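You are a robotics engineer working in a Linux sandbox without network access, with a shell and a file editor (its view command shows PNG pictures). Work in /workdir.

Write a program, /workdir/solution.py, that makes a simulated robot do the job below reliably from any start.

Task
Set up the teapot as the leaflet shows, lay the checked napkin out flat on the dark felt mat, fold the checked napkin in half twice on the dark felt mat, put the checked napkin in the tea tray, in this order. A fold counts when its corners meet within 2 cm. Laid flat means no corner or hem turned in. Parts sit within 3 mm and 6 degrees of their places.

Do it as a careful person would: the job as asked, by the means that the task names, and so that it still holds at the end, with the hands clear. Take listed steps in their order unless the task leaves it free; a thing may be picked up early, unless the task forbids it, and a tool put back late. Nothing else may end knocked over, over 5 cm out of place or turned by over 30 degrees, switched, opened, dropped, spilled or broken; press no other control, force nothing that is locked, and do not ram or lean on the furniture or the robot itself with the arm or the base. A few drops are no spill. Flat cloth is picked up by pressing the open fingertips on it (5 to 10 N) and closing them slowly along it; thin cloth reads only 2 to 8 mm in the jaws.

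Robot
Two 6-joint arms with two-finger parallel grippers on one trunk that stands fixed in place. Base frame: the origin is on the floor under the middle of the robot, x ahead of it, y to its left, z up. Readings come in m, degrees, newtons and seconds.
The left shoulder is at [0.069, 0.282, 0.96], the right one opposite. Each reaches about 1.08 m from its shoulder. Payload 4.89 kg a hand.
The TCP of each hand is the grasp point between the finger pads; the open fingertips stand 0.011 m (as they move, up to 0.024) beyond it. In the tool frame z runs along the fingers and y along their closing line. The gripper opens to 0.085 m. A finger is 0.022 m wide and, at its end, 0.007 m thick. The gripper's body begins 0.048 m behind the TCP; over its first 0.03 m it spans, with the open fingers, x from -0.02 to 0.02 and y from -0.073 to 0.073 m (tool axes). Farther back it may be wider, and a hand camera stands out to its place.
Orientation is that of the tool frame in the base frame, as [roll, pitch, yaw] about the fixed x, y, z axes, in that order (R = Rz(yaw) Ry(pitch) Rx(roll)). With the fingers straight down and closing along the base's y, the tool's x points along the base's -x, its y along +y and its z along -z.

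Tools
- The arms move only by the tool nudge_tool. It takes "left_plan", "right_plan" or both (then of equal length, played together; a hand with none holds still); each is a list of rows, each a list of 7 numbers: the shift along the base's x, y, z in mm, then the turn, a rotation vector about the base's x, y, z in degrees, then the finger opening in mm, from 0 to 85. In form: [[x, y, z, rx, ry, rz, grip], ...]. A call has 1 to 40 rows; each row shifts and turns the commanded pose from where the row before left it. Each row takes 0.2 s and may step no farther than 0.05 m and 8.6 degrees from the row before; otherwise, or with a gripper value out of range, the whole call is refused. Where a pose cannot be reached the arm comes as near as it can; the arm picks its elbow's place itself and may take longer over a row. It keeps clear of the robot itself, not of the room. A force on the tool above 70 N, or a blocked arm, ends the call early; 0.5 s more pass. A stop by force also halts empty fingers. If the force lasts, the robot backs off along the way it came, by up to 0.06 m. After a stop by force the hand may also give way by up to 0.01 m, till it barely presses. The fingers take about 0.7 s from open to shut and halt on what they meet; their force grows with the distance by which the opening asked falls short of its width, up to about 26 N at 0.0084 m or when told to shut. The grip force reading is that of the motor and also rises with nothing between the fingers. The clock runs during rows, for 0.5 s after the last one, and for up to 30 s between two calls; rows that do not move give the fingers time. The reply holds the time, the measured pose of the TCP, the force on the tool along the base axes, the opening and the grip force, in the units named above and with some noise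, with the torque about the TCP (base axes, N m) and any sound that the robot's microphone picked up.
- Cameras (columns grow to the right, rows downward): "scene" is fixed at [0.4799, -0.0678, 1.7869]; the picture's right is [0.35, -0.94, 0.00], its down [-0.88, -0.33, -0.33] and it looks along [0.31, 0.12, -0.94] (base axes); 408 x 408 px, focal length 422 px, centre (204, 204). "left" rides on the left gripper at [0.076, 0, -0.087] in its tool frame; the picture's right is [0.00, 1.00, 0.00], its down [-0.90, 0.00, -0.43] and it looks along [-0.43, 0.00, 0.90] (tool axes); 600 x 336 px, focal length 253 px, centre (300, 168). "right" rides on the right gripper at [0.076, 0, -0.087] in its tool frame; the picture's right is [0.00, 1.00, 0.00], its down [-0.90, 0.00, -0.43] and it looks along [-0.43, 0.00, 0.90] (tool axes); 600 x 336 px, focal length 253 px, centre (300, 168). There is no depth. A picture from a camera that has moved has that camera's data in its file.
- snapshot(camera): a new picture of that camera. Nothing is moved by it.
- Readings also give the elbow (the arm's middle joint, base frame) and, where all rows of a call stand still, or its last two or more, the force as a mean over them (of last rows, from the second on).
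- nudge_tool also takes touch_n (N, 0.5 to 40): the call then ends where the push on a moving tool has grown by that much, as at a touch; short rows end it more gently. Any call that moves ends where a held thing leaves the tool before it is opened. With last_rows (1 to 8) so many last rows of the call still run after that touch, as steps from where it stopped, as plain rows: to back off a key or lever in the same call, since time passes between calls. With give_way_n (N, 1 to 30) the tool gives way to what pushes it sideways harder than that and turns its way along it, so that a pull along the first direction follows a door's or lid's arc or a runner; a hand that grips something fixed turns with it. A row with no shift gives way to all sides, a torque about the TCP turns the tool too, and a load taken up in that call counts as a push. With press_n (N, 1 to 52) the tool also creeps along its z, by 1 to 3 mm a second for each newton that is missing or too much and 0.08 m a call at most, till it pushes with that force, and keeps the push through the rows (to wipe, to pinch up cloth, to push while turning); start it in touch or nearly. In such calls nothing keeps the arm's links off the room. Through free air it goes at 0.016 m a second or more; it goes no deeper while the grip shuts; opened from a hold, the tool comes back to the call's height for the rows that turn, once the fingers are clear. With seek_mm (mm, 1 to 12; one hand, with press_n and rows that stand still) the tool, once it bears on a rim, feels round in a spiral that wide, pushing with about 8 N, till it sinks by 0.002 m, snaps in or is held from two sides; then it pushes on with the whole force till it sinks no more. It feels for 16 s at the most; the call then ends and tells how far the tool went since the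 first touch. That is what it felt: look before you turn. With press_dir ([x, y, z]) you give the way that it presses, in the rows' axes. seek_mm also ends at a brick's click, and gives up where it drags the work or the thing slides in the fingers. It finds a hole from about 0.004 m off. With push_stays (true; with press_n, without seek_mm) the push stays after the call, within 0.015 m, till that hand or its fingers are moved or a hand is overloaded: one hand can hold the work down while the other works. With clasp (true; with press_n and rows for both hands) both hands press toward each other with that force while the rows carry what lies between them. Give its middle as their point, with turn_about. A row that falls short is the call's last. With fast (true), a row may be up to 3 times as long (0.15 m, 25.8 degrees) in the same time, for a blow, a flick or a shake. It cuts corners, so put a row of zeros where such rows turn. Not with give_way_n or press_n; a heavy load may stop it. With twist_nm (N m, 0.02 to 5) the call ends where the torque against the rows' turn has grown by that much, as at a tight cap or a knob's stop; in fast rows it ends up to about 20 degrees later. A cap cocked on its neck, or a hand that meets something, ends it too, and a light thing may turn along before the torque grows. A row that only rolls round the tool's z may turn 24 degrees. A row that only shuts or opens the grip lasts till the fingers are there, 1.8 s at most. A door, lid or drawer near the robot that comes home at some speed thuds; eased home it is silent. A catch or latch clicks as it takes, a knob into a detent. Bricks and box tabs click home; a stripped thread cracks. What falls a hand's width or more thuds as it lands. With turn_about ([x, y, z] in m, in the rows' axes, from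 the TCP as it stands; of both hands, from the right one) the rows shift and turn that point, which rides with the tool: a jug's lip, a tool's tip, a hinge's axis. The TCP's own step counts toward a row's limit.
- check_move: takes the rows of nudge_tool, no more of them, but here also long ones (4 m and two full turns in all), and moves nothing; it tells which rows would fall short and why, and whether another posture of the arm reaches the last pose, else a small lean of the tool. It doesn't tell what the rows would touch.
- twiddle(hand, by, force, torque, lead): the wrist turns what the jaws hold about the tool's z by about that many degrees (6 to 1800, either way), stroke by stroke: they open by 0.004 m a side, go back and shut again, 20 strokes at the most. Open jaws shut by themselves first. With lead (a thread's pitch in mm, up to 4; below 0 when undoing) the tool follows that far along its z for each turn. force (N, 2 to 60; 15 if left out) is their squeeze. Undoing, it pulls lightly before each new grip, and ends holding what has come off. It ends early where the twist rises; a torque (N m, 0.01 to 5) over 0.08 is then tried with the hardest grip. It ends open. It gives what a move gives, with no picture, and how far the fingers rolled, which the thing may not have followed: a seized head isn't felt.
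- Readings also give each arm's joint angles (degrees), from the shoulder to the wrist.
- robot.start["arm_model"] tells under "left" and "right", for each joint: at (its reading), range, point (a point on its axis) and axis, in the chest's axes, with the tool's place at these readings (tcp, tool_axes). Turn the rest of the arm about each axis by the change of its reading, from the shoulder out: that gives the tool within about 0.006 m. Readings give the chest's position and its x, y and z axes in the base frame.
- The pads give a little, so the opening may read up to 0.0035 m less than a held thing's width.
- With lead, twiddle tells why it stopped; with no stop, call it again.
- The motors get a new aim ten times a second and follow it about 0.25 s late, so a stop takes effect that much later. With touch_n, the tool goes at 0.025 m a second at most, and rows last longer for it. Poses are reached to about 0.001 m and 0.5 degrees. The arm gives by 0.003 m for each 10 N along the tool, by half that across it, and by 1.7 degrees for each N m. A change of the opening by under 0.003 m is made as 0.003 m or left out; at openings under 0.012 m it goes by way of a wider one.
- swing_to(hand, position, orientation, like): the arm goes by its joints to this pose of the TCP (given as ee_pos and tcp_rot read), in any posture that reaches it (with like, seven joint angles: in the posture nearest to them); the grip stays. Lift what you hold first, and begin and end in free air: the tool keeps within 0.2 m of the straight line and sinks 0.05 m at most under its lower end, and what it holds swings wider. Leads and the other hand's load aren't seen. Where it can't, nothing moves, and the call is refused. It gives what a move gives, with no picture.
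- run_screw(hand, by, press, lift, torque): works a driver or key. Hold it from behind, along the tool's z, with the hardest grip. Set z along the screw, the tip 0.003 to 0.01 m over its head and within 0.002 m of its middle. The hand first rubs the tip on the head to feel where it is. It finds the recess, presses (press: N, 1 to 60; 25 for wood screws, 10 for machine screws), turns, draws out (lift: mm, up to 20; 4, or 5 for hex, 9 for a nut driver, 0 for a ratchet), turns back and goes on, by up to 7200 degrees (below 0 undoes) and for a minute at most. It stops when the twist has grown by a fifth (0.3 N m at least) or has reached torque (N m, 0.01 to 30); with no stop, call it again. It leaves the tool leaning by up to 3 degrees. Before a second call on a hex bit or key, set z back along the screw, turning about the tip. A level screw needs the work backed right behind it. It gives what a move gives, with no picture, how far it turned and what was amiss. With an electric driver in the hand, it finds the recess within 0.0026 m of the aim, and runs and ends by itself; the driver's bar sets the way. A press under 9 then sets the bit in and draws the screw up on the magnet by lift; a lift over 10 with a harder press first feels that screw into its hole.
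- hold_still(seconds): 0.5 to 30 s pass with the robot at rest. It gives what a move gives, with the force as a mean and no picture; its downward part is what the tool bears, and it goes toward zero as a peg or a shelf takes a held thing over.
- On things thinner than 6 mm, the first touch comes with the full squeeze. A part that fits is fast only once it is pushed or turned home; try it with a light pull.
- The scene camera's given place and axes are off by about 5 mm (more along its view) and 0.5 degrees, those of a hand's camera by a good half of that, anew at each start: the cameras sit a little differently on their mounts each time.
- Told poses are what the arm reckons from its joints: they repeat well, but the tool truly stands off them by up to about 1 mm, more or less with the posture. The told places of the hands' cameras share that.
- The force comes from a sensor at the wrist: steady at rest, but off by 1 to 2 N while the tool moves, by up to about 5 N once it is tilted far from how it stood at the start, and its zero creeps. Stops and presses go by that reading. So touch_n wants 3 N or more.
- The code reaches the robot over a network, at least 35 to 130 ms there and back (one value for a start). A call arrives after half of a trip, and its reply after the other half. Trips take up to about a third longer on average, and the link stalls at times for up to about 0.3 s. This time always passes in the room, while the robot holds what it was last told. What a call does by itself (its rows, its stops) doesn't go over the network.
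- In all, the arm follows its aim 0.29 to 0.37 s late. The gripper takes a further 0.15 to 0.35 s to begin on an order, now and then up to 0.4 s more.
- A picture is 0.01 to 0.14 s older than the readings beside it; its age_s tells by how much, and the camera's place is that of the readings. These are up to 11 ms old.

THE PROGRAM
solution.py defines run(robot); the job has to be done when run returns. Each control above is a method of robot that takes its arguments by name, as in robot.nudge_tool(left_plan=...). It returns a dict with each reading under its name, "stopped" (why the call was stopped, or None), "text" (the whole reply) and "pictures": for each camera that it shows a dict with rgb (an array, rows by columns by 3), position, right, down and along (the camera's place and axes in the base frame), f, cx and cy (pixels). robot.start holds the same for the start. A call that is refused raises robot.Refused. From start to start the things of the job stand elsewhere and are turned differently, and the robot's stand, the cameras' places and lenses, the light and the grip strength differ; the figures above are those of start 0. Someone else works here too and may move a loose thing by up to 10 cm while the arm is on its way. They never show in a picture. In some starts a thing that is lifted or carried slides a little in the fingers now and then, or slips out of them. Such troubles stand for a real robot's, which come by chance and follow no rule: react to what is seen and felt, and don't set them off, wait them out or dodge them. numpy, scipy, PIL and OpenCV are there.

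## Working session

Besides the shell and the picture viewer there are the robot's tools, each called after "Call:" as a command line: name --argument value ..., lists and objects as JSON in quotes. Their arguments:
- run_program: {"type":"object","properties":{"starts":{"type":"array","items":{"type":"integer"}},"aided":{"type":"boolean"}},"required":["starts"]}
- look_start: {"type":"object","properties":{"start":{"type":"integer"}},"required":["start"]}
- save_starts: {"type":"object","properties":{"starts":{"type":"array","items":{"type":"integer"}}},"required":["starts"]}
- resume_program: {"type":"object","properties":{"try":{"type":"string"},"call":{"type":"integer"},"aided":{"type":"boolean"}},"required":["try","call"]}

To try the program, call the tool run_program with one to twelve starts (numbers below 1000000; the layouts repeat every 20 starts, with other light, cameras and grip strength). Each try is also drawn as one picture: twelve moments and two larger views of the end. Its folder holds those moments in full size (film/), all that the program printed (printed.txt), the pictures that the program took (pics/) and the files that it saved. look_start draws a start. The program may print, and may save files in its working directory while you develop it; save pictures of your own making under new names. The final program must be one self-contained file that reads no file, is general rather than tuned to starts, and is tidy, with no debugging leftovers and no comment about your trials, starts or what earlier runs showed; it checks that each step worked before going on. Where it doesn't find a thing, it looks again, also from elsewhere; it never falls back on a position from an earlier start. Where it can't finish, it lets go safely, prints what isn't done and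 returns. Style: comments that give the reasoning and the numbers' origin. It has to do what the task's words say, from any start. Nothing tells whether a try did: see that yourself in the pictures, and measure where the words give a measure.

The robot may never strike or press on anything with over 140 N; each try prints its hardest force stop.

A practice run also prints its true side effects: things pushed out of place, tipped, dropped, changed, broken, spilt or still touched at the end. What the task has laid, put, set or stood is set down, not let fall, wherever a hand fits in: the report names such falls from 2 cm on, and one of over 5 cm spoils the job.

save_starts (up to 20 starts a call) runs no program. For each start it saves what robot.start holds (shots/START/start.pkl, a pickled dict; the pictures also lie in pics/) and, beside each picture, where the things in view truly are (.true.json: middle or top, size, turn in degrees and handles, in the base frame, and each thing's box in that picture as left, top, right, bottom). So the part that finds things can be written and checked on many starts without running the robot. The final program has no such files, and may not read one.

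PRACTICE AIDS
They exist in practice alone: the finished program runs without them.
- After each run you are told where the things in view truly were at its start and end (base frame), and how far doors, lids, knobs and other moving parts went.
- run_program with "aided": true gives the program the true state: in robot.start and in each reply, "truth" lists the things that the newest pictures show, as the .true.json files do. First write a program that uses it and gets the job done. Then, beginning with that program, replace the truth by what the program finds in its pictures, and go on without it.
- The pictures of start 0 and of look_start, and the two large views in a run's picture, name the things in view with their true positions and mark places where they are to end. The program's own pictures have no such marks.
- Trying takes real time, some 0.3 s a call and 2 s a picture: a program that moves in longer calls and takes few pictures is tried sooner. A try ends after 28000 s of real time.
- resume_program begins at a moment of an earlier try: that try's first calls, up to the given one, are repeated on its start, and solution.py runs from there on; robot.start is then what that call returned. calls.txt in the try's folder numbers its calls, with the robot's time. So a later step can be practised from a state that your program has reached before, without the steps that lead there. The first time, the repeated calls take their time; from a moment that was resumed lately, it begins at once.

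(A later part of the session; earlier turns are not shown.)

View /workdir/v/a.png

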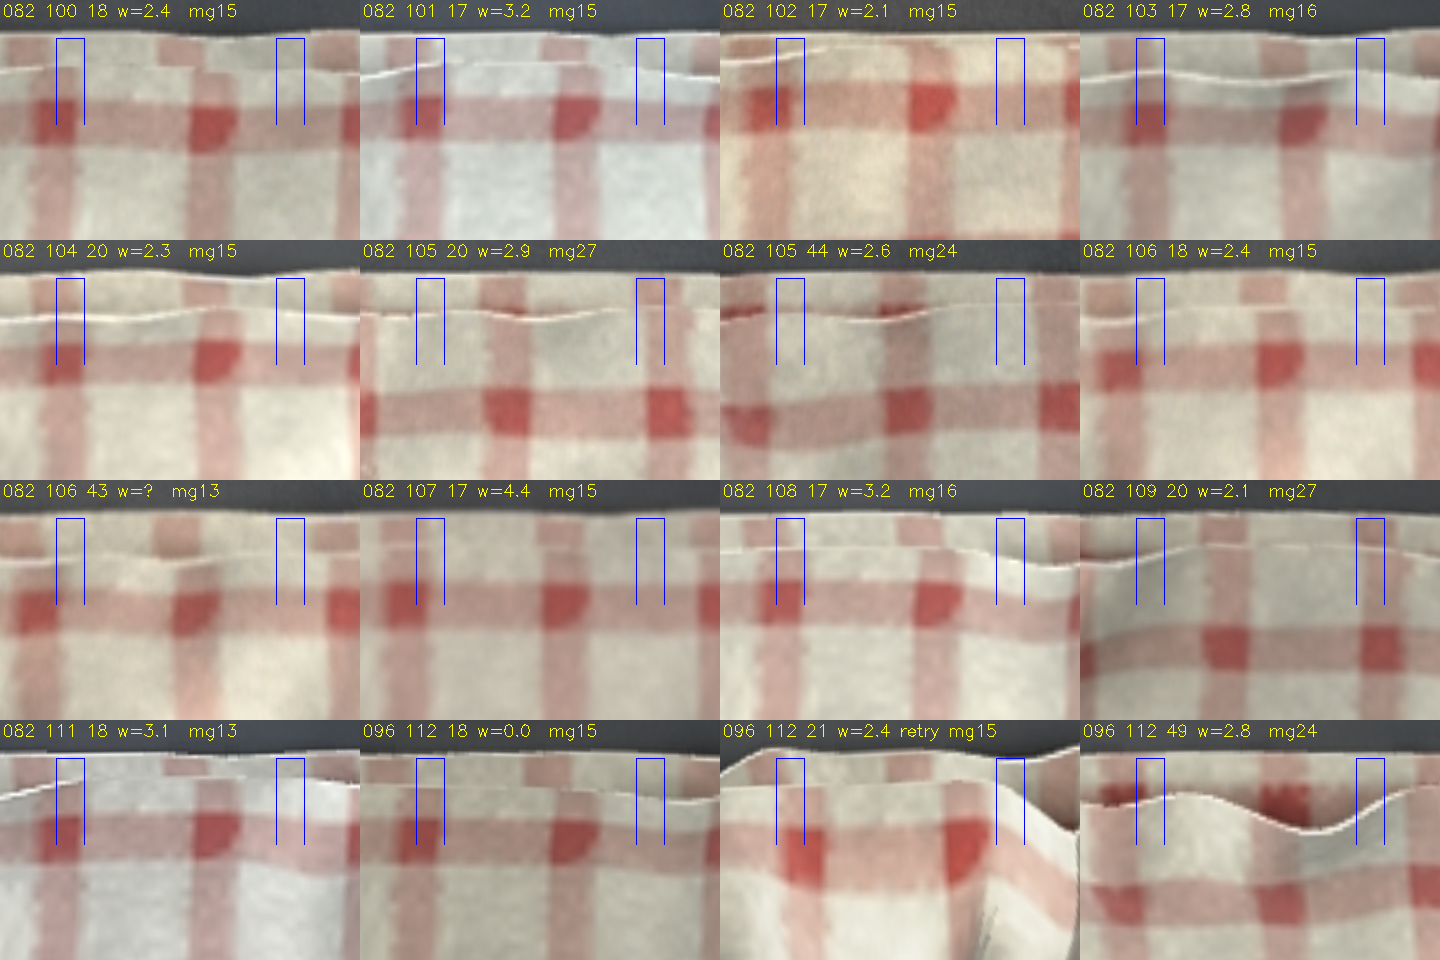

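View /workdir/v/b.png

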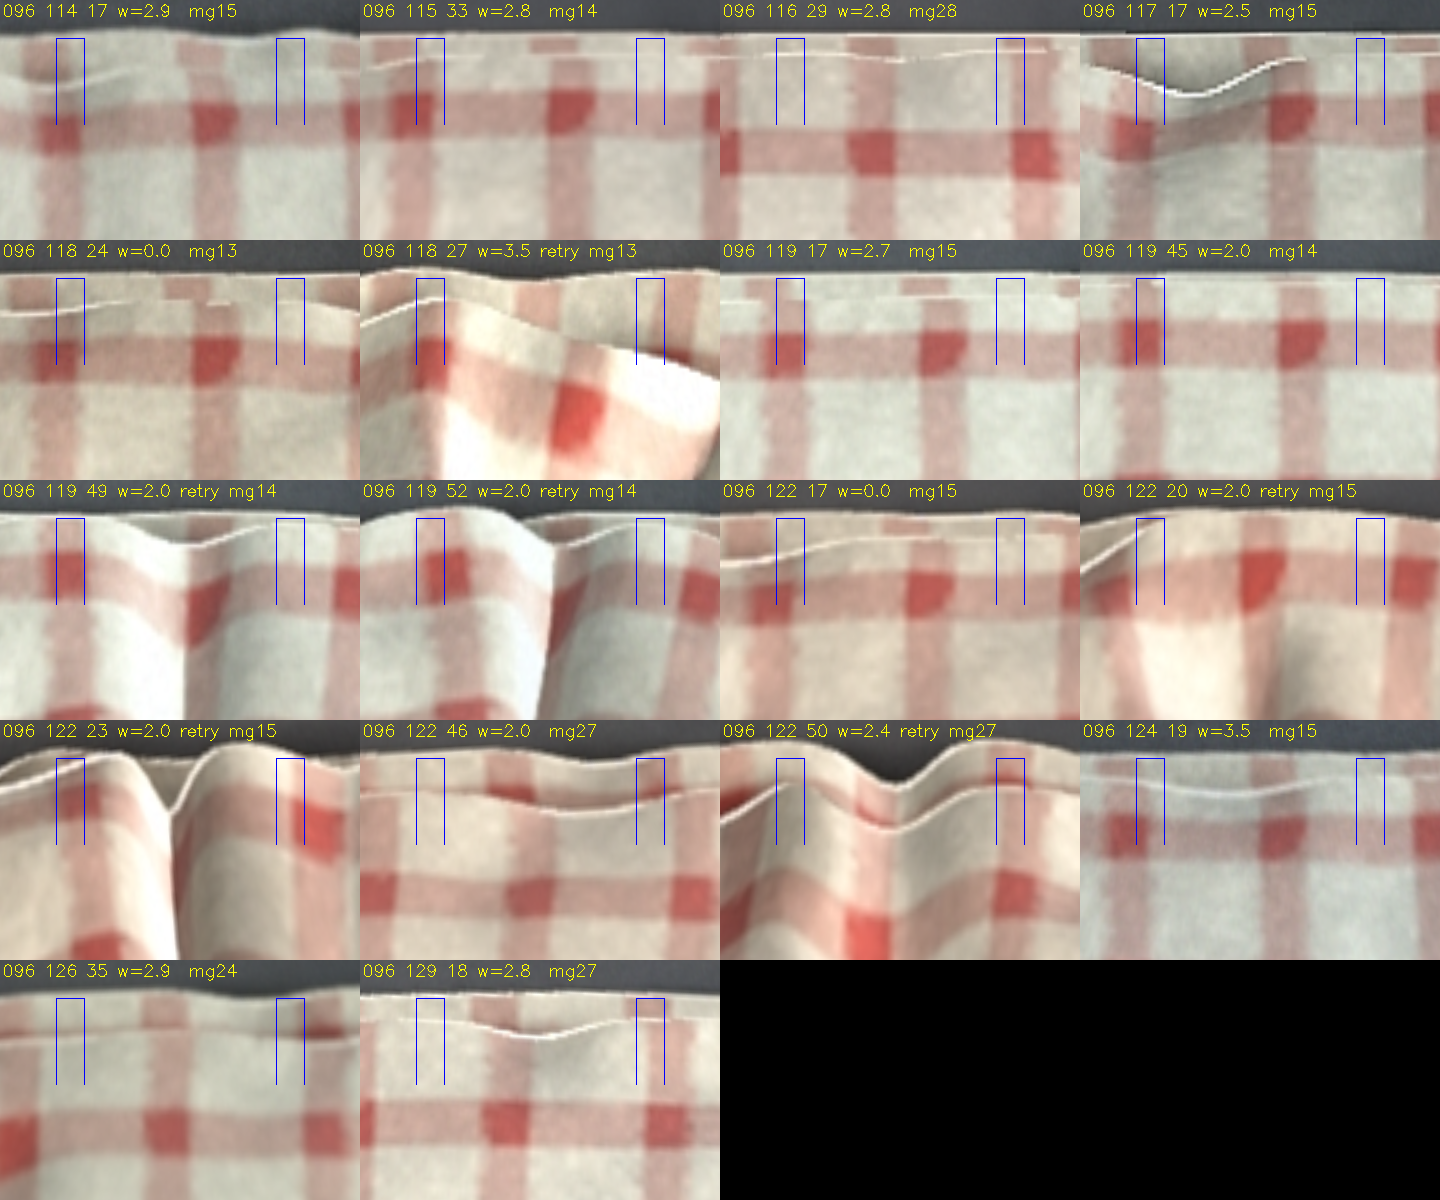

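```bash
cd /workdir/runs && for d in $(ls | grep -E '^0(6[0-9]|7[0-9]|8[0-9]|9[01])_' | awk -F_ '!s[$1]++'); do echo "$d: $(grep -E 'press=[0-9]|insets = |5\.5 \* MM' $d/solution.py | grep -v 'def ' | tr -s ' ' | tr '\n' '|' | cut -c1-260)"; done; for d in 08[3-9]_* 09[01]_*; do echo "== $d"; sed -n '/^def run(robot)/,$p' $d/solution.py | tail -n +4 | head -24 | cut -c1-170; grep -E '^(shut|folded|short)' $d/log.txt | cut -c1-90; done
```

```text
060_start1:  if self.pinch(poses, 48, press=5) and self.left.opening > 2.5:| if not self.pinch({hand: pose}, 66, press=4):|
061_start1:  if self.pinch(poses, 48, press=5) and self.left.opening > 2.5:| if not self.pinch({hand: pose}, 66, press=4):| n.pinch({hand: pose}, span, press=5)|
062_start1:  if self.pinch(poses, 48, press=5) and self.left.opening > 2.5:| if not self.pinch({hand: pose}, 66, press=4):|
063_start1:  if self.pinch(poses, 48, press=5) and self.left.opening > 2.5:| if not self.pinch({hand: pose}, 66, press=4):|
064_start1:  if self.pinch(poses, 48, press=5) and self.left.opening > 2.5:|
065_start0:  if self.pinch(poses, 48, press=5) and self.left.opening > 2.5:|
066_start8:  if self.pinch(poses, 48, press=5) and self.left.opening > 2.5:|
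067_start0:  if self.pinch(poses, 48, press=5) and self.left.opening > 2.5:|
068_start0:  if self.pinch(poses, 48, press=5) and self.left.opening > 2.5:|
069_start0:  if self.pinch(poses, 48, press=5) and self.left.opening > 2.3:|
070_start18:  if self.pinch(poses, 48, press=5):|
071_start0:  if self.pinch(poses, 48, press=5):|
072_start25:  if self.pinch(poses, 48, press=5):|
073_start37: 
074_start38: 
075_start40:  if self.pinch(poses, 48, press=5):|
076_start55:  if self.pinch(poses, 48, press=5):|
077_start55:  if self.pinch(poses, 48, press=5):|
078_start55:  if self.pinch(poses, 48, press=5):|
079_start55:  if self.pinch(poses, 48, press=5):|
080_start55:  if self.pinch(poses, 48, press=5):|
081_start55:  insets = {self.left: 1.3 * MM, self.right: 2.5 * MM}| if self.pinch(poses, 48, press=5):|
082_start100:  insets = {self.left: 1.3 * MM, self.right: 2.5 * MM}| if self.pinch(poses, 48, press=5):|
083_start102:  insets = {self.left: 1.3 * MM, self.right: 2.5 * MM}| if self.pinch(poses, 48, press=5):|
084_start102:  insets = {self.left: 1.3 * MM, self.right: 2.5 * MM}| if self.pinch(poses, 48, press=5):|
085_start102:  insets = {self.left: 1.3 * MM, self.right: 2.5 * MM}| if self.pinch(poses, 48, press=5):|
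086_start102:  insets = {self.left: 1.3 * MM, self.right: 2.5 * MM}| if self.pinch(poses, 48, press=5):|
087_start102:  insets = {self.left: 1.3 * MM, self.right: 2.5 * MM}| if self.pinch(poses, 48, press=5):|
088_start102:  insets = {self.left: 1.3 * MM, self.right: 2.5 * MM}| if self.pinch(poses, 48, press=5):|
089_start102:  insets = {self.left: 1.3 * MM, self.right: 2.5 * MM}| if self.pinch(poses, 48, press=5):|
090_start102:  insets = {self.left: 1.3 * MM, self.right: 2.5 * MM}| if self.pinch(poses, 48, press=5):|
091_start102:  insets = {self.left: 1.3 * MM, self.right: 2.5 * MM}| if self.pinch(poses, 48, press=5):|
== 083_start102
        table, rig, L, R, n = begin(robot, RUN)
        table.level[L], table.level[R] = 0.74288, 0.74385
        table.park(L)
        fold, across, along = halved_frame(n); yaw = heading(across)
        trial(n, fold, yaw, inset=2.5, slide=6, creased=True, label="A")
        trial(n, fold + 0.085 * along, yaw, inset=4, slide=14, label="B")
        trial(n, fold - 0.085 * along, yaw, inset=2.5, creased=True, label="C")
    except Exception:
        print(traceback.format_exc())
shut [('right', 1.5, 25.7)]
shut [('right', 2.5, 36.0)]
shut [('right', 1.5, 36.1)]
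== 084_start102
        n = start102(robot)
        duo(n, drape=False, label="A"); duo(n, back=0, drape=False, label="B", inset=6)
    except Exception:
        print(traceback.format_exc())
shut [('right', 2.1, 35.9), ('left', 2.5, 35.5)]
shut [('right', 8.4, 7.3), ('left', 4.4, 8.5)]
== 085_start102
        n = start102(robot)
        duo(n, inset=6, label="a")
    except Exception:
        print(traceback.format_exc())
shut [('right', 2.1, 22.8), ('left', 2.9, 24.6)]
== 086_start102
        n = start102(robot)
        duo(n, span=62, inset=5, lift=3, label="b")
    except Exception:
        print(traceback.format_exc())
shut [('right', 2.5, 36.4), ('left', 2.1, 36.2)]
== 087_start102
        n = start102(robot)
        duo(n, inset=3.5, lift=3, drape=False, label="c"); duo(n, back=0, inset=3.5, lift=3, label="d")
    except Exception:
        print(traceback.format_exc())
shut [('right', 1.5, 24.5), ('left', 2.5, 35.3)]
shut [('right', 1.5, 35.8), ('left', 4.7, 4.3)]
== 088_start102
        n = start102(robot)
        seq(n, raise_left=10, inset=3)
    except Exception:
        print(traceback.format_exc())
shut [('left', 2.1, 24.7)]
shut [('right', 2.1, 14.5)]
== 089_start102
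        n = start102(robot)
        duo2(n)
    except Exception:
        print(traceback.format_exc())
shut [('right', 2.1, 23.5), ('left', 2.5, 35.4)]
== 090_start102
        n = start102(robot)
        duo3(n)
    except Exception:
        print(traceback.format_exc())
shut [('right', 2.1, 22.1), ('left', 0.0, 28.8)]
== 091_start102
        n = start102(robot)
        duo4(n)
    except Exception:
        print(traceback.format_exc())
shut [('right', 2.1, 4.3), ('left', 1.5, 35.8)]
```

```bash
cd /workdir/runs && for r in 065 067 069 070 071 072 075; do d=$(ls -d ${r}_* | head -1); echo "== $r"; sed -n '/def fold_twice/,/if self.pinch/p' $d/solution.py | grep -E 'on_edge|slide|inset|drag|pinch_pose|on_cloth' | cut -c1-190; sed -n '/def on_edge/,/def /p' $d/solution.py | grep -E 'on_cloth|pose.moved|def on_edge' | cut -c1-190;  for d in ${r}_*; do grep -hE "^shut \[\('right'.*'left'" $d/log.txt | sed -E "s/shut \[\('right', ([0-9.]+).*'left', ([0-9.]+).*/\1+\2/" | tr '\n' ' '; echo -n '| '; done; echo; done; sed -n '/^def duo(/,/^def /p;/^def duo3(/,/^def /p' 090_start102/solution.py | cut -c1-200
```

```text
== 065
        for back, inset in (12, -1), (7, -2), (5, -3):
            pose = self.pinch_pose(self.right, fold + 0.035 * across, heading(across), 70)
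            self.drag({self.right: pose}, {self.right: -back * MM * across}, 3)
            poses = {self.right: self.on_edge(self.right, fold, heading(across), 48, 10, 1 * MM),
                     self.left: self.on_edge(self.left, hem, heading(-across), 48, 13, inset * MM)}
    def on_edge(self, hand, point, yaw, span, lean, inset):
        pose = self.on_cloth(hand, edge.out((inset + 11 * MM * np.cos(np.radians(lean)), 0, 0)), span, yaw, lean)
        return pose.moved(np.median(x[under]) * edge.R[:, 0])
| | | | | | | | | | | | 
== 067
        for back, inset in (12, -1), (7, -2), (5, -3):
            pose = self.pinch_pose(self.right, fold + 0.035 * across, heading(across), 70)
            self.drag({self.right: pose}, {self.right: -back * MM * across}, 3)
            poses = {self.right: self.on_edge(self.right, fold, heading(across), 48, 10, 1 * MM),
                     self.left: self.on_edge(self.left, hem, heading(-across), 48, 13, inset * MM)}
    def on_edge(self, hand, point, yaw, span, lean, inset):
        pose = self.on_cloth(hand, edge.out((inset + 11 * MM * np.cos(np.radians(lean)), 0, 0)), span, yaw, lean)
        return pose.moved(np.median(x[under]) * edge.R[:, 0])
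| 
== 069
        for back, inset in (10, -1), (6, -2), (5, -3):
            pose = self.pinch_pose(self.right, fold + 0.035 * across, heading(across), 70)
            self.drag({self.right: pose}, {self.right: -back * MM * across}, 3)
            poses = {self.right: self.on_edge(self.right, fold, heading(across), 48, 10, 1 * MM),
                     self.left: self.on_edge(self.left, hem, heading(-across), 48, 13, inset * MM)}
    def on_edge(self, hand, point, yaw, span, lean, inset):
        pose = self.on_cloth(hand, edge.out((inset + 11 * MM * np.cos(np.radians(lean)), 0, 0)), span, yaw, lean)
        return pose.moved(np.median(x[under]) * edge.R[:, 0])
2.0+0.7 2.4+2.4 | 2.0+2.5 | 1.5+2.4 2.4+2.8 | 2.0+1.6 2.7+5.2 | 4.0+5.0 | 1.6+2.8 | 1.5+2.1 1.5+2.9 2.5+2.9 | | | 1.6+3.5 | 2.1+2.3 2.1+2.8 | | 
== 070
        for back, inset in (10, -1), (4, 0):
            pose = self.pinch_pose(self.right, fold + 0.035 * across, heading(across), 70)
            self.drag({self.right: pose}, {self.right: -back * MM * across}, 3)
            poses = {self.right: self.on_edge(self.right, fold, heading(across), 48, 10, 1 * MM),
                     self.left: self.on_edge(self.left, hem, heading(-across), 48, 13, inset * MM)}
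    def on_edge(self, hand, point, yaw, span, lean, inset):
        pose = self.on_cloth(hand, edge.out((inset + 11 * MM * np.cos(np.radians(lean)), 0, 0)), span, yaw, lean)
        return pose.moved(np.median(x[under]) * edge.R[:, 0])
| 
== 071
        for back, inset in (10, -1), (4, 0):
            pose = self.pinch_pose(self.right, fold + 0.035 * across, heading(across), 70)
            self.drag({self.right: pose}, {self.right: -back * MM * across}, 3)
            poses = {self.right: self.on_edge(self.right, fold, heading(across), 48, 10, 1 * MM),
                     self.left: self.on_edge(self.left, hem, heading(-across), 48, 13, inset * MM)}
    def on_edge(self, hand, point, yaw, span, lean, inset):
        pose = self.on_cloth(hand, edge.out((inset + 11 * MM * np.cos(np.radians(lean)), 0, 0)), span, yaw, lean)
        return pose.moved(np.median(x[under]) * edge.R[:, 0])
2.7+5.1 | 2.0+2.0 2.0+2.4 | | 1.6+2.3 1.6+3.2 | | 1.5+2.4 | 2.2+3.2 | 1.7+2.0 | 1.9+1.9 1.7+1.9 | 1.6+2.8 | 1.6+2.3 | 2.1+7.5 | 
== 072
        for back, inset in (7, -1), (4, 0):
            pose = self.pinch_pose(self.right, fold + 0.035 * across, heading(across), 70)
            self.drag({self.right: pose}, {self.right: -back * MM * across}, 3)
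            poses = {self.right: self.on_edge(self.right, fold, heading(across), 48, 10, 1 * MM),
                     self.left: self.on_edge(self.left, hem, heading(-across), 48, 17, inset * MM)}
    def on_edge(self, hand, point, yaw, span, lean, inset):
        pose = self.on_cloth(hand, edge.out((inset + 11 * MM * np.cos(np.radians(lean)), 0, 0)), span, yaw, lean)
        return pose.moved(np.median(x[under]) * edge.R[:, 0])
| 2.0+2.5 | 1.9+2.5 | 2.4+2.9 | 2.9+5.5 | 1.6+2.8 | 2.0+3.1 | 1.7+4.1 | 1.6+2.7 | 1.6+3.5 | 1.6+4.0 | 2.0+3.6 | 
== 075
        for back, inset in (7, -1), (4, 0):
            pose = self.pinch_pose(self.right, fold + 0.035 * across, heading(across), 70)
            self.drag({self.right: pose}, {self.right: -back * MM * across}, 3)
            poses = {self.right: self.on_edge(self.right, fold + 2 * MM * np.cross(UP, across), heading(across), 48, 10, 1 * MM),
                     self.left: self.on_edge(self.left, hem, heading(-across), 48, 17, inset * MM)}
    def on_edge(self, hand, point, yaw, span, lean, inset):
        pose = self.on_cloth(hand, edge.out((inset + 11 * MM * np.cos(np.radians(lean)), 0, 0)), span, yaw, lean)
        return pose.moved(np.median(x[under]) * edge.R[:, 0])
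1.5+1.2 2.0+2.0 | 2.0+3.3 0.0+3.3 2.0+3.3 | | 0.0+3.6 1.5+4.7 1.5+3.6 | 2.4+0.0 0.0+0.0 2.4+0.0 0.0+0.0 2.4+0.0 | 1.6+2.4 1.6+2.0 1.6+3.6 | 1.6+2.3 2.3+2.3 | 1.6+4.1 1.9+2.4 1.9+2.7 | 1.7+2.9 1.7+0.0 | 1.6+5.1 2.3+2.7 | 1.5+2.8 1.9+2.5 | 1.7+3.6 2.8+0.0 2.5+2.8 | 
def duo(n, back=9, span=48, lean=10, inset=2.5, linset=1.3, slide=0, press=5, creased=False, shift=5, low=17, lift=4, drape=True, label="t"):
    L, R, rig = n.left, n.right, n.rig
    print("==", label, dict(back=back, span=span, lean=lean, inset=inset, slide=slide, press=press, creased=creased, low=low, lift=lift))
    sheet = n.look(n.mat.p + (-0.02, 0.02, 0), 0.36, R)
    frame, half = sheet.box()
    across = frame.R[:, 0] * np.sign(frame.R[:, 0] @ toward(n.slant)); yaw = heading(across)
    fold, hem = frame.p - half[0] * across, frame.p + half[0] * across
    if back: n.slide_top(fold + 0.035 * across, yaw, 70, -back * MM)
    fold += shift * MM * np.cross(UP, across)
    if creased: crease(n, fold, yaw)
    poses = {R: n.on_edge(R, fold, yaw, span, lean, inset * MM), L: n.on_edge(L, hem, heading(-across), span, 17, linset * MM)}
    rig.set_grips({h: span for h in poses}); n.lower(poses)
    P = dict(press_n=press, press_dir=[0, 0, -1])
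    k = int(np.ceil(slide / 2)); z = [0] * 6
    rig.nudge({h: [z + [span]] * 5 + [[*(-slide / max(k, 1) * toward(yaw) * (h is R)), 0, 0, 0, span]] * k + [z + [span]] for h in poses}, push_stays=True, **P); pic2(rig, label + "down")
    widths = np.linspace(span, low, int((span - low) / 4) + 1); m = len(widths) // 2
    rig.nudge({h: [z + [span]] * 2 + [z + [w] for w in widths[1:m + 1]] + [z + [widths[m]]] for h in poses}, push_stays=True, **P); pic2(rig, label + "half")
    rig.nudge({h: [z + [widths[m]]] + [z + [w] for w in widths[m + 1:]] + [z + [low]] * 3 for h in poses}, **P); pic2(rig, label + "low")
    for h in poses: h.grip = 0
    rig.nudge({h: [[0, 0, lift, 0, 0, 0, low], z + [low]] for h in poses}); pic2(rig, label + "lift")
    ok = n.shut(*poses); pic2(rig, label + "shut")
    if drape and ok:
        middle = n.mat.p - (0, 0.045 + 0.3 * n.mat.p[1], 0)
        n.drape(middle, 0); n.look(middle, 0.29)
    elif not drape: n.unpinch(n.hands, span)
def start102(robot):
def duo3(n, back=9, span=48, r=(20, 3, 3, 8), l=(28, 1.5, 12, 3), h=2.5, press=5, shift=5, low=17, label="t"):
    L, R, rig = n.left, n.right, n.rig
    print("==", label, dict(back=back, span=span, r=r, l=l, h=h, press=press, low=low))
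    sheet = n.look(n.mat.p + (-0.02, 0.02, 0), 0.36, R)
    frame, half = sheet.box()
    across = frame.R[:, 0] * np.sign(frame.R[:, 0] @ toward(n.slant)); yaw = heading(across)
    fold, hem = frame.p - half[0] * across, frame.p + half[0] * across
    if back: n.slide_top(fold + 0.035 * across, yaw, 70, -back * MM)
    fold += shift * MM * np.cross(UP, across)
    par = {R: (fold, across, *r), L: (hem, -across, *l)}
    poses = {k: n.on_edge(k, p, heading(d), span, lean, inset * MM) for k, (p, d, lean, inset, _, _) in par.items()}
    print("slack", [k.slack(p) for k, p in poses.items()])
    rig.set_grips({k: span for k in poses}); n.lower(poses)
    P = dict(press_n=press, press_dir=[0, 0, -1]); z = [0] * 6
    rig.nudge({k: [z + [span]] * 6 for k in poses}, push_stays=True, **P); pic2(rig, label + "down")
    widths = np.linspace(span, low, int((span - low) / 4) + 1); m = len(widths) // 2
    rig.nudge({k: [z + [span]] * 2 + [z + [w] for w in widths[1:m + 1]] + [z + [widths[m]]] for k in poses}, push_stays=True, **P); pic2(rig, label + "half")
    rig.nudge({k: [z + [widths[m]]] + [z + [w] for w in widths[m + 1:]] + [z + [low]] * 3 for k in poses}, **P); pic2(rig, label + "low")
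    for k in poses: k.grip = low
    rig.nudge({k: [[0, 0, 3.5, 0, 0, 0, low], z + [low]] for k in poses})
    goal = {}
    for k, (p, d, lean, inset, lean2, inset2) in par.items():
        edge = poses[k].out((0, 0, tip_reach(span))) - (inset * MM + 11 * MM * np.cos(np.radians(lean))) * d
        goal[k] = [n.on_cloth(k, edge + (inset2 * MM + 11 * MM * np.cos(np.radians(lean2))) * d, low, heading(d), lean2).raised(h * MM)]
    rig.go(goal, speed=0.03, rest=1)
    pic2(rig, label + "moved")
    for k in poses: k.grip = 0
    ok = n.shut(*poses); pic2(rig, label + "shut")
    if ok:
        middle = n.mat.p - (0, 0.045 + 0.3 * n.mat.p[1], 0)
        n.drape(middle, 0); n.look(middle, 0.29)
def run(robot):grep: 065_start0/log.txt: No such file or directory
grep: 065_start10/log.txt: No such file or directory
grep: 065_start11/log.txt: No such file or directory
grep: 065_start13/log.txt: No such file or directory
grep: 065_start14/log.txt: No such file or directory
grep: 065_start15/log.txt: No such file or directory
grep: 065_start2/log.txt: No such file or directory
grep: 065_start3/log.txt: No such file or directory
grep: 065_start4/log.txt: No such file or directory
grep: 065_start5/log.txt: No such file or directory
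grep: 065_start7/log.txt: No such file or directory
grep: 065_start8/log.txt: No such file or directory
grep: 067_start0/log.txt: No such file or directory
```

```bash
cd /workdir/runs && diff <(sed -n '/^class Sheet/,/^class TimeUp/p' 072_start25/solution.py) <(sed -n '/^class Sheet/,/^class TimeUp/p' 075_start40/solution.py) | cut -c1-200 | head -230
```

```text
69a70,73
>     def pointed(self):
>         """Whether an open napkin shows all four tips. Blur and curl take up to 8 mm off one."""
>         return max(map(self.bluntness, self.square())) < 8.5 * MM
> 
111a116,148
>     def stripes(self, origin, yaw):
>         """How far from `origin` the stripes run, toward `yaw` and to the left of that, give or take
>         whole pitches; and how clear they are there: 0.33 to 0.37 on smooth cloth."""
>         steps = np.arange(10, 86, 1.5) * MM
>         grid = np.stack(np.meshgrid(steps, steps, 0, indexing="ij"), -1)[:, :, 0]
>         window = np.sqrt(np.outer(*[np.hanning(len(steps))] * 2))
>         waves = []
>         for turn in range(-12, 13, 2):
>             red = self.values(self.red, upright(origin, yaw + turn).out(grid))
>             red = (red - np.average(red, weights=window)) * window
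>             waves.append([red.sum(1), red.sum(0)] @ np.exp(2j * np.pi * steps / PITCH) / np.linalg.norm(red) / len(steps))
>         best = max(waves, key=lambda wave: np.abs(wave).sum())
>         return np.angle(best) / (2 * np.pi) * PITCH % PITCH, np.abs(best).min()
> 
>     def margins(self):
>         """How far the outer stripes of an open napkin run from its right and from its far hem."""
>         frame = upright(self.middle, wrap(self.box()[0].yaw, 90) + 90)
>         found = self.stripes(frame.out((-1.5 * PITCH, -1.5 * PITCH, 0)), frame.yaw)[0]  # two pitches in from that corner
>         note("margins", found / MM)
>         return np.where(found < np.mean(MARGINS) * MM, *MARGINS) * MM
> 
>     def shortfall(self, outward, margins):
>         """How far the top layer of a twice folded napkin ends short of the others, at the corner
>         that points about `outward`. Cream does not show on cream, so it goes by the stripes."""
>         yaw = outward + wrap(self.box()[0].yaw - outward + 45, 90)
>         reach = self.outline @ toward(yaw)
>         near = self.outline[reach > reach.max() - 0.025]
>         tip = at(sum(way * (near @ way).max() for way in (toward(yaw - 45), toward(yaw + 45))), self.z)
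>         found, clearness = self.stripes(tip, yaw + 135)
>         short = (found - margins + 8 * MM) % PITCH - 8 * MM
>         note("short", short / MM, clearness)
>         return np.linalg.norm(np.maximum(short, 0)) if clearness > 0.28 else np.inf
> 
122a160
> NIPS = (32, 11, 15), (37, 8, 20), (34, 14, 18)
149c187
<         self.layered = False   # whether its corners may lie on one another
---
>         self.margins = None    # of the stripes at the corner that ends on top
381c419
<         return sheet.share > 0.965 and gap < 13 * MM and inside
---
>         return sheet.share > 0.955 and gap < 13 * MM and inside
389a428
>         swept = False
391c430
<         for way, least in zip((-1, 1) * 3, (0.55, 0.7, 0.88, 0.93, 0.94, 0.95)):
---
>         for way, least in zip((-1, 1) * 4, (0.55, 0.7, 0.88, 0.92, 0.93, 0.94, 0.95, 0.95)):
394,396c433,435
<             if self.is_open(sheet):
<                 # A tip that stands up hardly shows from above, so all four are brushed.
<                 corners = sheet.square()
---
>             # A tip that stands up hardly shows from above, so all four are brushed once in any case.
>             if self.is_open(sheet) and not (swept and sheet.pointed()):
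>                 corners, swept = sheet.square(), True
400,401c439,440
<                 if self.is_open(sheet) and max(map(sheet.bluntness, sheet.square())) < 8.5 * MM:
<                     return sheet
---
>             if self.is_open(sheet) and sheet.pointed():
>                 return sheet
451,463c490,510
<         self.table.park(right)
<         # What sticks out farthest is more often a corner than a fold.
<         corner = max(corners, key=lambda corner: corner.score + apart(corner.p, sheet.middle) / 0.3)
<         self.balked = True
<         _, inset = self.take_corner(left, corner, DEEP_BITES if self.layered else BITES)
<         self.balked = False
<         self.draw_out()
<         head = tips(left)
<         tail = self.farthest(right, head - 0.29 * toward(90), head)
<         note("kite", apart(tail.p, head), inset, tail.score)
<         # From one corner the kite is 33 to 38 cm long, from two corners or a hem 31 cm at the most.
<         self.layered = apart(tail.p, head) + inset < 0.32
<         if self.layered:
---
>         if sheet.share > 0.9 * 4 * np.prod(sheet.box()[1]) / NAPKIN ** 2 and sheet.share < 0.6:
>             # Still neatly folded, and both folds leave loose corners ahead on the left.
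>             tail, bites = max(corners, key=lambda corner: corner.p @ toward(70)), DEEP_BITES
>         else:
>             # What sticks out farthest is more often a corner than a fold.
>             tail, bites = max(corners, key=lambda corner: corner.score + apart(corner.p, sheet.middle) / 0.3), BITES
>         for _ in range(5):
>             self.table.park(right)
>             self.balked = True
>             _, inset = self.take_corner(left, tail, bites)
>             self.balked = False
>             self.draw_out()
>             head = tips(left)
>             tail, bites = self.farthest(right, head - 0.29 * toward(90), head), BITES
>             note("kite", apart(tail.p, head), inset, tail.score)
>             # From one corner the kite is 33 to 38 cm long, from two corners or a hem 31 cm at the
>             # most. Its tail is a corner all the same, so that is the one to try next.
>             if apart(tail.p, head) + inset > 0.32:
>                 break
>             self.let_go(left)
>         else:
507c554,555
<         self.carry({hand: [pose(-0.5, 0.36, 28), pose(-0.36, 0.27, 20), pose(-0.17, 0.05, 20), pose(-0.08, 0.015, 20)]})
---
>         # Down at 35 degrees: any steeper, and the tail gets turned under as it meets the table.
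>         self.carry({hand: [pose(-0.5, 0.36, 28), pose(-0.36, 0.27, 20), pose(-0.01, 0.015, 20)]})
566,567c614,616
<     def folded(self, middle, length, width, height):
<         """Looks at the folded napkin. Layers that are off by d widen its outline by d / 2 or more."""
---
>     def folded(self, middle, height, width, length, play):
>         """Looks at the folded napkin. Its outline shows 3 mm larger than it is; layers that are
>         off by d widen it by d / 2 or more."""
573c622
<         if not np.all(np.abs(2 * half - (width, length) - 4 * MM) < 14 * MM) or sheet.share < 0.93 * length * width / NAPKIN ** 2:
---
>         if np.abs(2 * half - (width, length) - 3 * MM).max() > play or sheet.share < 0.93 * length * width / NAPKIN ** 2:
576a626,636
>     def halved(self, middle):
>         return self.folded(middle, 0.36, NAPKIN / 2, NAPKIN, 9 * MM)
> 
>     def quartered(self, middle, outward, limit):
>         """`outward`: where its loose corners point. They lie up to 7 mm farther apart than the
>         stripes tell, as a tip may curl or stand up."""
>         sheet = self.folded(middle, 0.29, NAPKIN / 2, NAPKIN / 2, 15 * MM)
>         if sheet.shortfall(outward, self.margins) > limit:
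>             raise Setback("the top layer falls short")
>         return sheet
> 
579a640
>         self.margins = sheet.margins()
586d646
<         self.layered = True
591c651
<         return self.folded(middle, NAPKIN, NAPKIN / 2, 0.36)
---
>         return self.halved(middle)
621c681,682
<             poses = {self.right: self.on_edge(self.right, fold, heading(across), 48, 10, 1 * MM),
---
>             # The upper half tends to land skewed to the right; 2 mm more of it on that side evens it out.
>             poses = {self.right: self.on_edge(self.right, fold + 2 * MM * np.cross(UP, across), heading(across), 48, 10, 1 * MM),
628c689
<                 return self.folded(middle, NAPKIN / 2, NAPKIN / 2, 0.3)
---
>                 return self.quartered(middle, 45, 16 * MM)
631c692
<             sheet = self.folded(sheet.middle, NAPKIN, NAPKIN / 2, 0.36)
---
>             sheet = self.halved(sheet.middle)
654,655c715,717
<         way = (depth - inset) * frame.R[:, 0]
<         self.rig.nudge({hand: [[0, 0, 0.3, 0, 0, 0, span], [*0.6 * way, 0, 0, 0, 13], [0] * 6 + [13]]})
---
>         way = (depth - inset) / span * frame.R[:, 0]  # for each millimetre that the jaws close
>         widths = np.linspace(span, 13, (span - 13) // 4 + 1)
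>         self.rig.nudge({hand: [[0, 0, 0.3, 0, 0, 0, span], *([*(span - widths[1]) * way, 0, 0, 0, width] for width in widths[1:]), [0] * 6 + [13]]})
657c719
<         self.rig.nudge({hand: [[*0.4 * way + 0.3 * UP, 0, 0, 0, 0], [0] * 7]})
---
>         self.rig.nudge({hand: [[*13 * way + 0.3 * UP, 0, 0, 0, 0], [0] * 7]})
660c722
<         return self.shut(hand)
---
>         return self.shut(hand) and 1.8 < hand.opening < 8  # less is the top layer alone, more is a jam
666,667c728,730
<         for bite in (32, 11, 15), (37, 8, 20), (34, 14, 18):
<             if self.take_fold(sheet, *bite):
---
>         for nip in NIPS:
>             note("NIP", nip)
>             if self.take_fold(sheet, *nip):
670c733
<             sheet = self.folded(sheet.middle, NAPKIN / 2, NAPKIN / 2, 0.3)
---
>             sheet = self.quartered(sheet.middle, 45, 16 * MM)
673a737
>         snap("shut", "right")
685c749
<         self.folded(tray + (-0.07, 0, 0), NAPKIN / 2, NAPKIN / 2, 0.28)
---
>         self.quartered(tray + (-0.07, 0, 0), 135, 13.5 * MM)
```

```bash
cd /workdir/runs && diff <(sed -n '/^class Sheet/,/^class TimeUp/p' 075_start40/solution.py) <(sed -n '/^class Sheet/,/^class TimeUp/p' 082_start100/solution.py) | cut -c1-200 | head -120;  sed -n '/^class Hand/,/^class Rig/p' ../dev/p1_core.py | sed -n 1,140p
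```

```text
107,108c107
<         yaw = wrap(self.box()[0].yaw, 90)
<         return [self.extreme(self.outline @ toward(yaw + turn)) for turn in (135, -135, 45, -45)]
---
>         return [self.extreme(self.outline @ toward(self.squared().yaw + turn)) for turn in (135, -135, 45, -45)]
115a115,119
>     def squared(self):
>         """That rectangle's frame with x along the side that points most nearly ahead."""
>         frame = self.box()[0]
>         return upright(frame.p, wrap(frame.yaw, 90))
> 
132c136
<         frame = upright(self.middle, wrap(self.box()[0].yaw, 90) + 90)
---
>         frame = upright(self.middle, self.squared().yaw + 90)
138,139c142,144
<         """How far the top layer of a twice folded napkin ends short of the others, at the corner
<         that points about `outward`. Cream does not show on cream, so it goes by the stripes."""
---
>         """How far the top layer of a twice folded napkin ends short of the others at the corner
>         that points about `outward`: square to the last fold, and along it. Cream does not show
>         on cream, so it goes by the stripes."""
147c152
<         return np.linalg.norm(np.maximum(short, 0)) if clearness > 0.28 else np.inf
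---
>         return np.maximum(short, 0) if clearness > 0.24 else np.full(2, PITCH)
160c165
< NIPS = (32, 11, 15), (37, 8, 20), (34, 14, 18)
---
> MEET = 13.5 * MM  # of the 20 mm allowed, the rest goes to tips that curl or stand up
622c627
<         if np.abs(2 * half - (width, length) - 3 * MM).max() > play or sheet.share < 0.93 * length * width / NAPKIN ** 2:
---
>         if np.any(np.abs(2 * half - (width, length) - 3 * MM) > play) or sheet.share < 0.91 * length * width / NAPKIN ** 2:
626,627c631,632
<     def halved(self, middle):
<         return self.folded(middle, 0.36, NAPKIN / 2, NAPKIN, 9 * MM)
---
>     def halved(self, middle, play=9 * MM):
>         return self.folded(middle, 0.36, NAPKIN / 2, NAPKIN, play)
629,635c634,636
<     def quartered(self, middle, outward, limit):
<         """`outward`: where its loose corners point. They lie up to 7 mm farther apart than the
<         stripes tell, as a tip may curl or stand up."""
<         sheet = self.folded(middle, 0.29, NAPKIN / 2, NAPKIN / 2, 15 * MM)
<         if sheet.shortfall(outward, self.margins) > limit:
<             raise Setback("the top layer falls short")
<         return sheet
---
>     def quartered(self, middle):
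>         """A fold that bulges up shows wider than it is, so the outline is judged leniently."""
>         return self.folded(middle, 0.29, NAPKIN / 2, NAPKIN / 2, 18 * MM)
668a670,678
>     def slide_top(self, point, yaw, span, distance):
>         """Fingertips on top move only the top layer; it lags them by 1 to 4 mm."""
>         hand = self.right
>         pose = self.pinch_pose(hand, point, yaw, span).raised(2 * MM)
>         self.table.park(self.left)
>         hand.set_grip(span)
>         self.table.travel(hand, pose.raised(0.05))
>         self.drag({hand: pose}, {hand: distance * toward(yaw)}, 3)
> 
670,672c680,683
<         """Fingertips on top move only the top layer. So that is first drawn back a little; then
<         the left fingertips bear on the lower layer's hem, and the top layer rides along."""
<         for back, inset in (7, -1), (4, 0):
---
>         """The top layer is first drawn back a little. Then the left fingertips bear on the lower
>         layer's hem, and the top layer rides along."""
>         insets = {self.left: 1.3 * MM, self.right: 2.5 * MM}
>         for back in 9, 4, 4:
676,683c687,691
<             pose = self.pinch_pose(self.right, fold + 0.035 * across, heading(across), 70)
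<             self.table.park(self.left)
<             self.right.set_grip(70)
<             self.table.travel(self.right, pose.raised(0.05))
<             self.drag({self.right: pose}, {self.right: -back * MM * across}, 3)
<             # The upper half tends to land skewed to the right; 2 mm more of it on that side evens it out.
<             poses = {self.right: self.on_edge(self.right, fold + 2 * MM * np.cross(UP, across), heading(across), 48, 10, 1 * MM),
<                      self.left: self.on_edge(self.left, hem, heading(-across), 48, 17, inset * MM)}
---
>             self.slide_top(fold + 0.035 * across, heading(across), 70, -back * MM)
>             # The first fold kinks in the upper half and takes cloth from it; 5 mm more on that side make up for it.
>             fold += 5 * MM * np.cross(UP, across)
>             poses = {self.right: self.on_edge(self.right, fold, heading(across), 48, 10, insets[self.right]),
>                      self.left: self.on_edge(self.left, hem, heading(-across), 48, 17, insets[self.left])}
689c697
<                 return self.quartered(middle, 45, 16 * MM)
---
>                 return self.quartered(middle)
690a699,700
>             for hand in self.hands:
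>                 insets[hand] += 2.5 * MM * (not self.holds(hand))
692c702
<             sheet = self.halved(sheet.middle)
---
>             sheet = self.halved(sheet.middle, (12 * MM, 24 * MM))  # what is left of the ridges is pinched up again
697c707
<     def take_fold(self, sheet, span, tilt, depth):
---
>     def nip(self, sheet, depth):
700c710
<         The near finger runs along the felt until it is `depth` mm past the edge. The far one stays
---
>         The near finger runs along the felt until it is `depth` past the edge. The far one stays
703,704c713
<         hand = self.right
<         frame = upright(sheet.box()[0].p, wrap(sheet.box()[0].yaw, 90))
---
>         hand, frame = self.right, sheet.squared()
707,709c716
<         inset = span / 2 - 6
<         point = at(frame.out((edge + inset * MM, 0.02, 0)), self.table.level[hand] + 5 * MM)
<         pose = tips_at(point, span, frame.yaw - 90, 0, tilt)
---
>         pose = tips_at(at(frame.out((edge + 0.01, 0.02, 0)), self.table.level[hand] + 5 * MM), 32, frame.yaw - 90, 0, 11)
711c718
<         hand.set_grip(span)
---
>         hand.set_grip(32)
class Hand:
    """One arm: its readings, what it can reach, its moves and its camera."""

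    def __init__(self, rig, name):
        self.rig, self.name = rig, name
        self.side = 1 if name == "left" else -1
        self.grip = OPEN
        self.mount, self.cast = CAMERA, (0.0, 0.0)
        start = rig.reading
        # The camera's told place and the tool's differ by a steady fraction of a millimetre.
        # Everything is measured through the camera, so its version is the one to go by.
        self.bias = (told_pose(start["pictures"][name]) @ CAMERA.inverse()).p - start[name + "_ee_pos"]
        model = start["arm_model"][name]
        point, axis = np.array(model["point"]), np.array(model["axis"])

        def span(a, b):
            return np.linalg.norm(np.cross(point[b] - point[a], axis[1]))

        self.base = point[0] + start["chest position"]
        self.upper, self.fore, self.wrist = span(1, 3), span(3, 4), abs((point[6] - point[5]) @ axis[5])
        self.inset = abs((point[5] - point[0]) @ axis[1])
        self.length = abs((model["tcp"] - point[5]) @ axis[6])

    @property
    def pose(self):
        reading = self.rig.reading
        return Pose(reading[self.name + "_ee_pos"] + self.bias,
                    Rotation.from_euler("xyz", reading[self.name + "_tcp_rot"], degrees=True).as_matrix())

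    @property
    def opening(self):
        return self.rig.reading[self.name + "_grip_width"] / MM

    @property
    def force(self):
        return np.array(self.rig.reading[self.name + "_contact_force"])

    def slack(self, pose):
        """By how much the arm could stretch further at this pose; below 0 it is out of reach."""
        fingers = pose.R[:, 2]
        wrist = pose.p - self.length * fingers - self.base
        azimuth = heading(wrist) + self.side * np.degrees(np.arcsin(self.inset / max(apart(wrist, (0, 0)), 0.2)))
        across = toward(azimuth + 90)
        stretch = np.linalg.norm(wrist - (wrist @ across) * across - self.wrist * unit(np.cross(fingers, across)))
        if abs(yaw_and_swing(pose)[0] - azimuth) > 160:  # the last joint stops at 175 degrees
            return -1.0
        return self.upper + self.fore - stretch

    def reaches(self, *poses, spare=4 * MM):
        return all(self.slack(pose) > spare for pose in poses)

    def go(self, *poses, **how):
        return self.rig.go({self: poses}, **how)

    def settle(self, pose, within=0.3 * MM):
        """A move ends up to 1 mm off; short moves after it take that out."""
        for _ in range(3):
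            if np.linalg.norm(self.pose.p - pose.p) < within and swept_angle(self.pose, pose) < 0.3:
                break
            self.go(pose, speed=0.02, rest=1)

        self.rig.set_grips({self: opening})

    def picture(self):
        return self.rig.robot.snapshot(camera=self.name)["pictures"][self.name]

    def view(self, picture=None):
        picture = picture or self.picture()
        gripper = told_pose(picture) @ CAMERA.inverse()
        return View(picture, gripper @ self.mount, gripper, self.opening, self.cast)


def reachable(hand, poses):
    """The first of the poses that the hand reaches with 15 mm to spare, else the nearest."""
    return max(poses, key=lambda pose: min(hand.slack(pose), 15 * MM))


class Rig:
```

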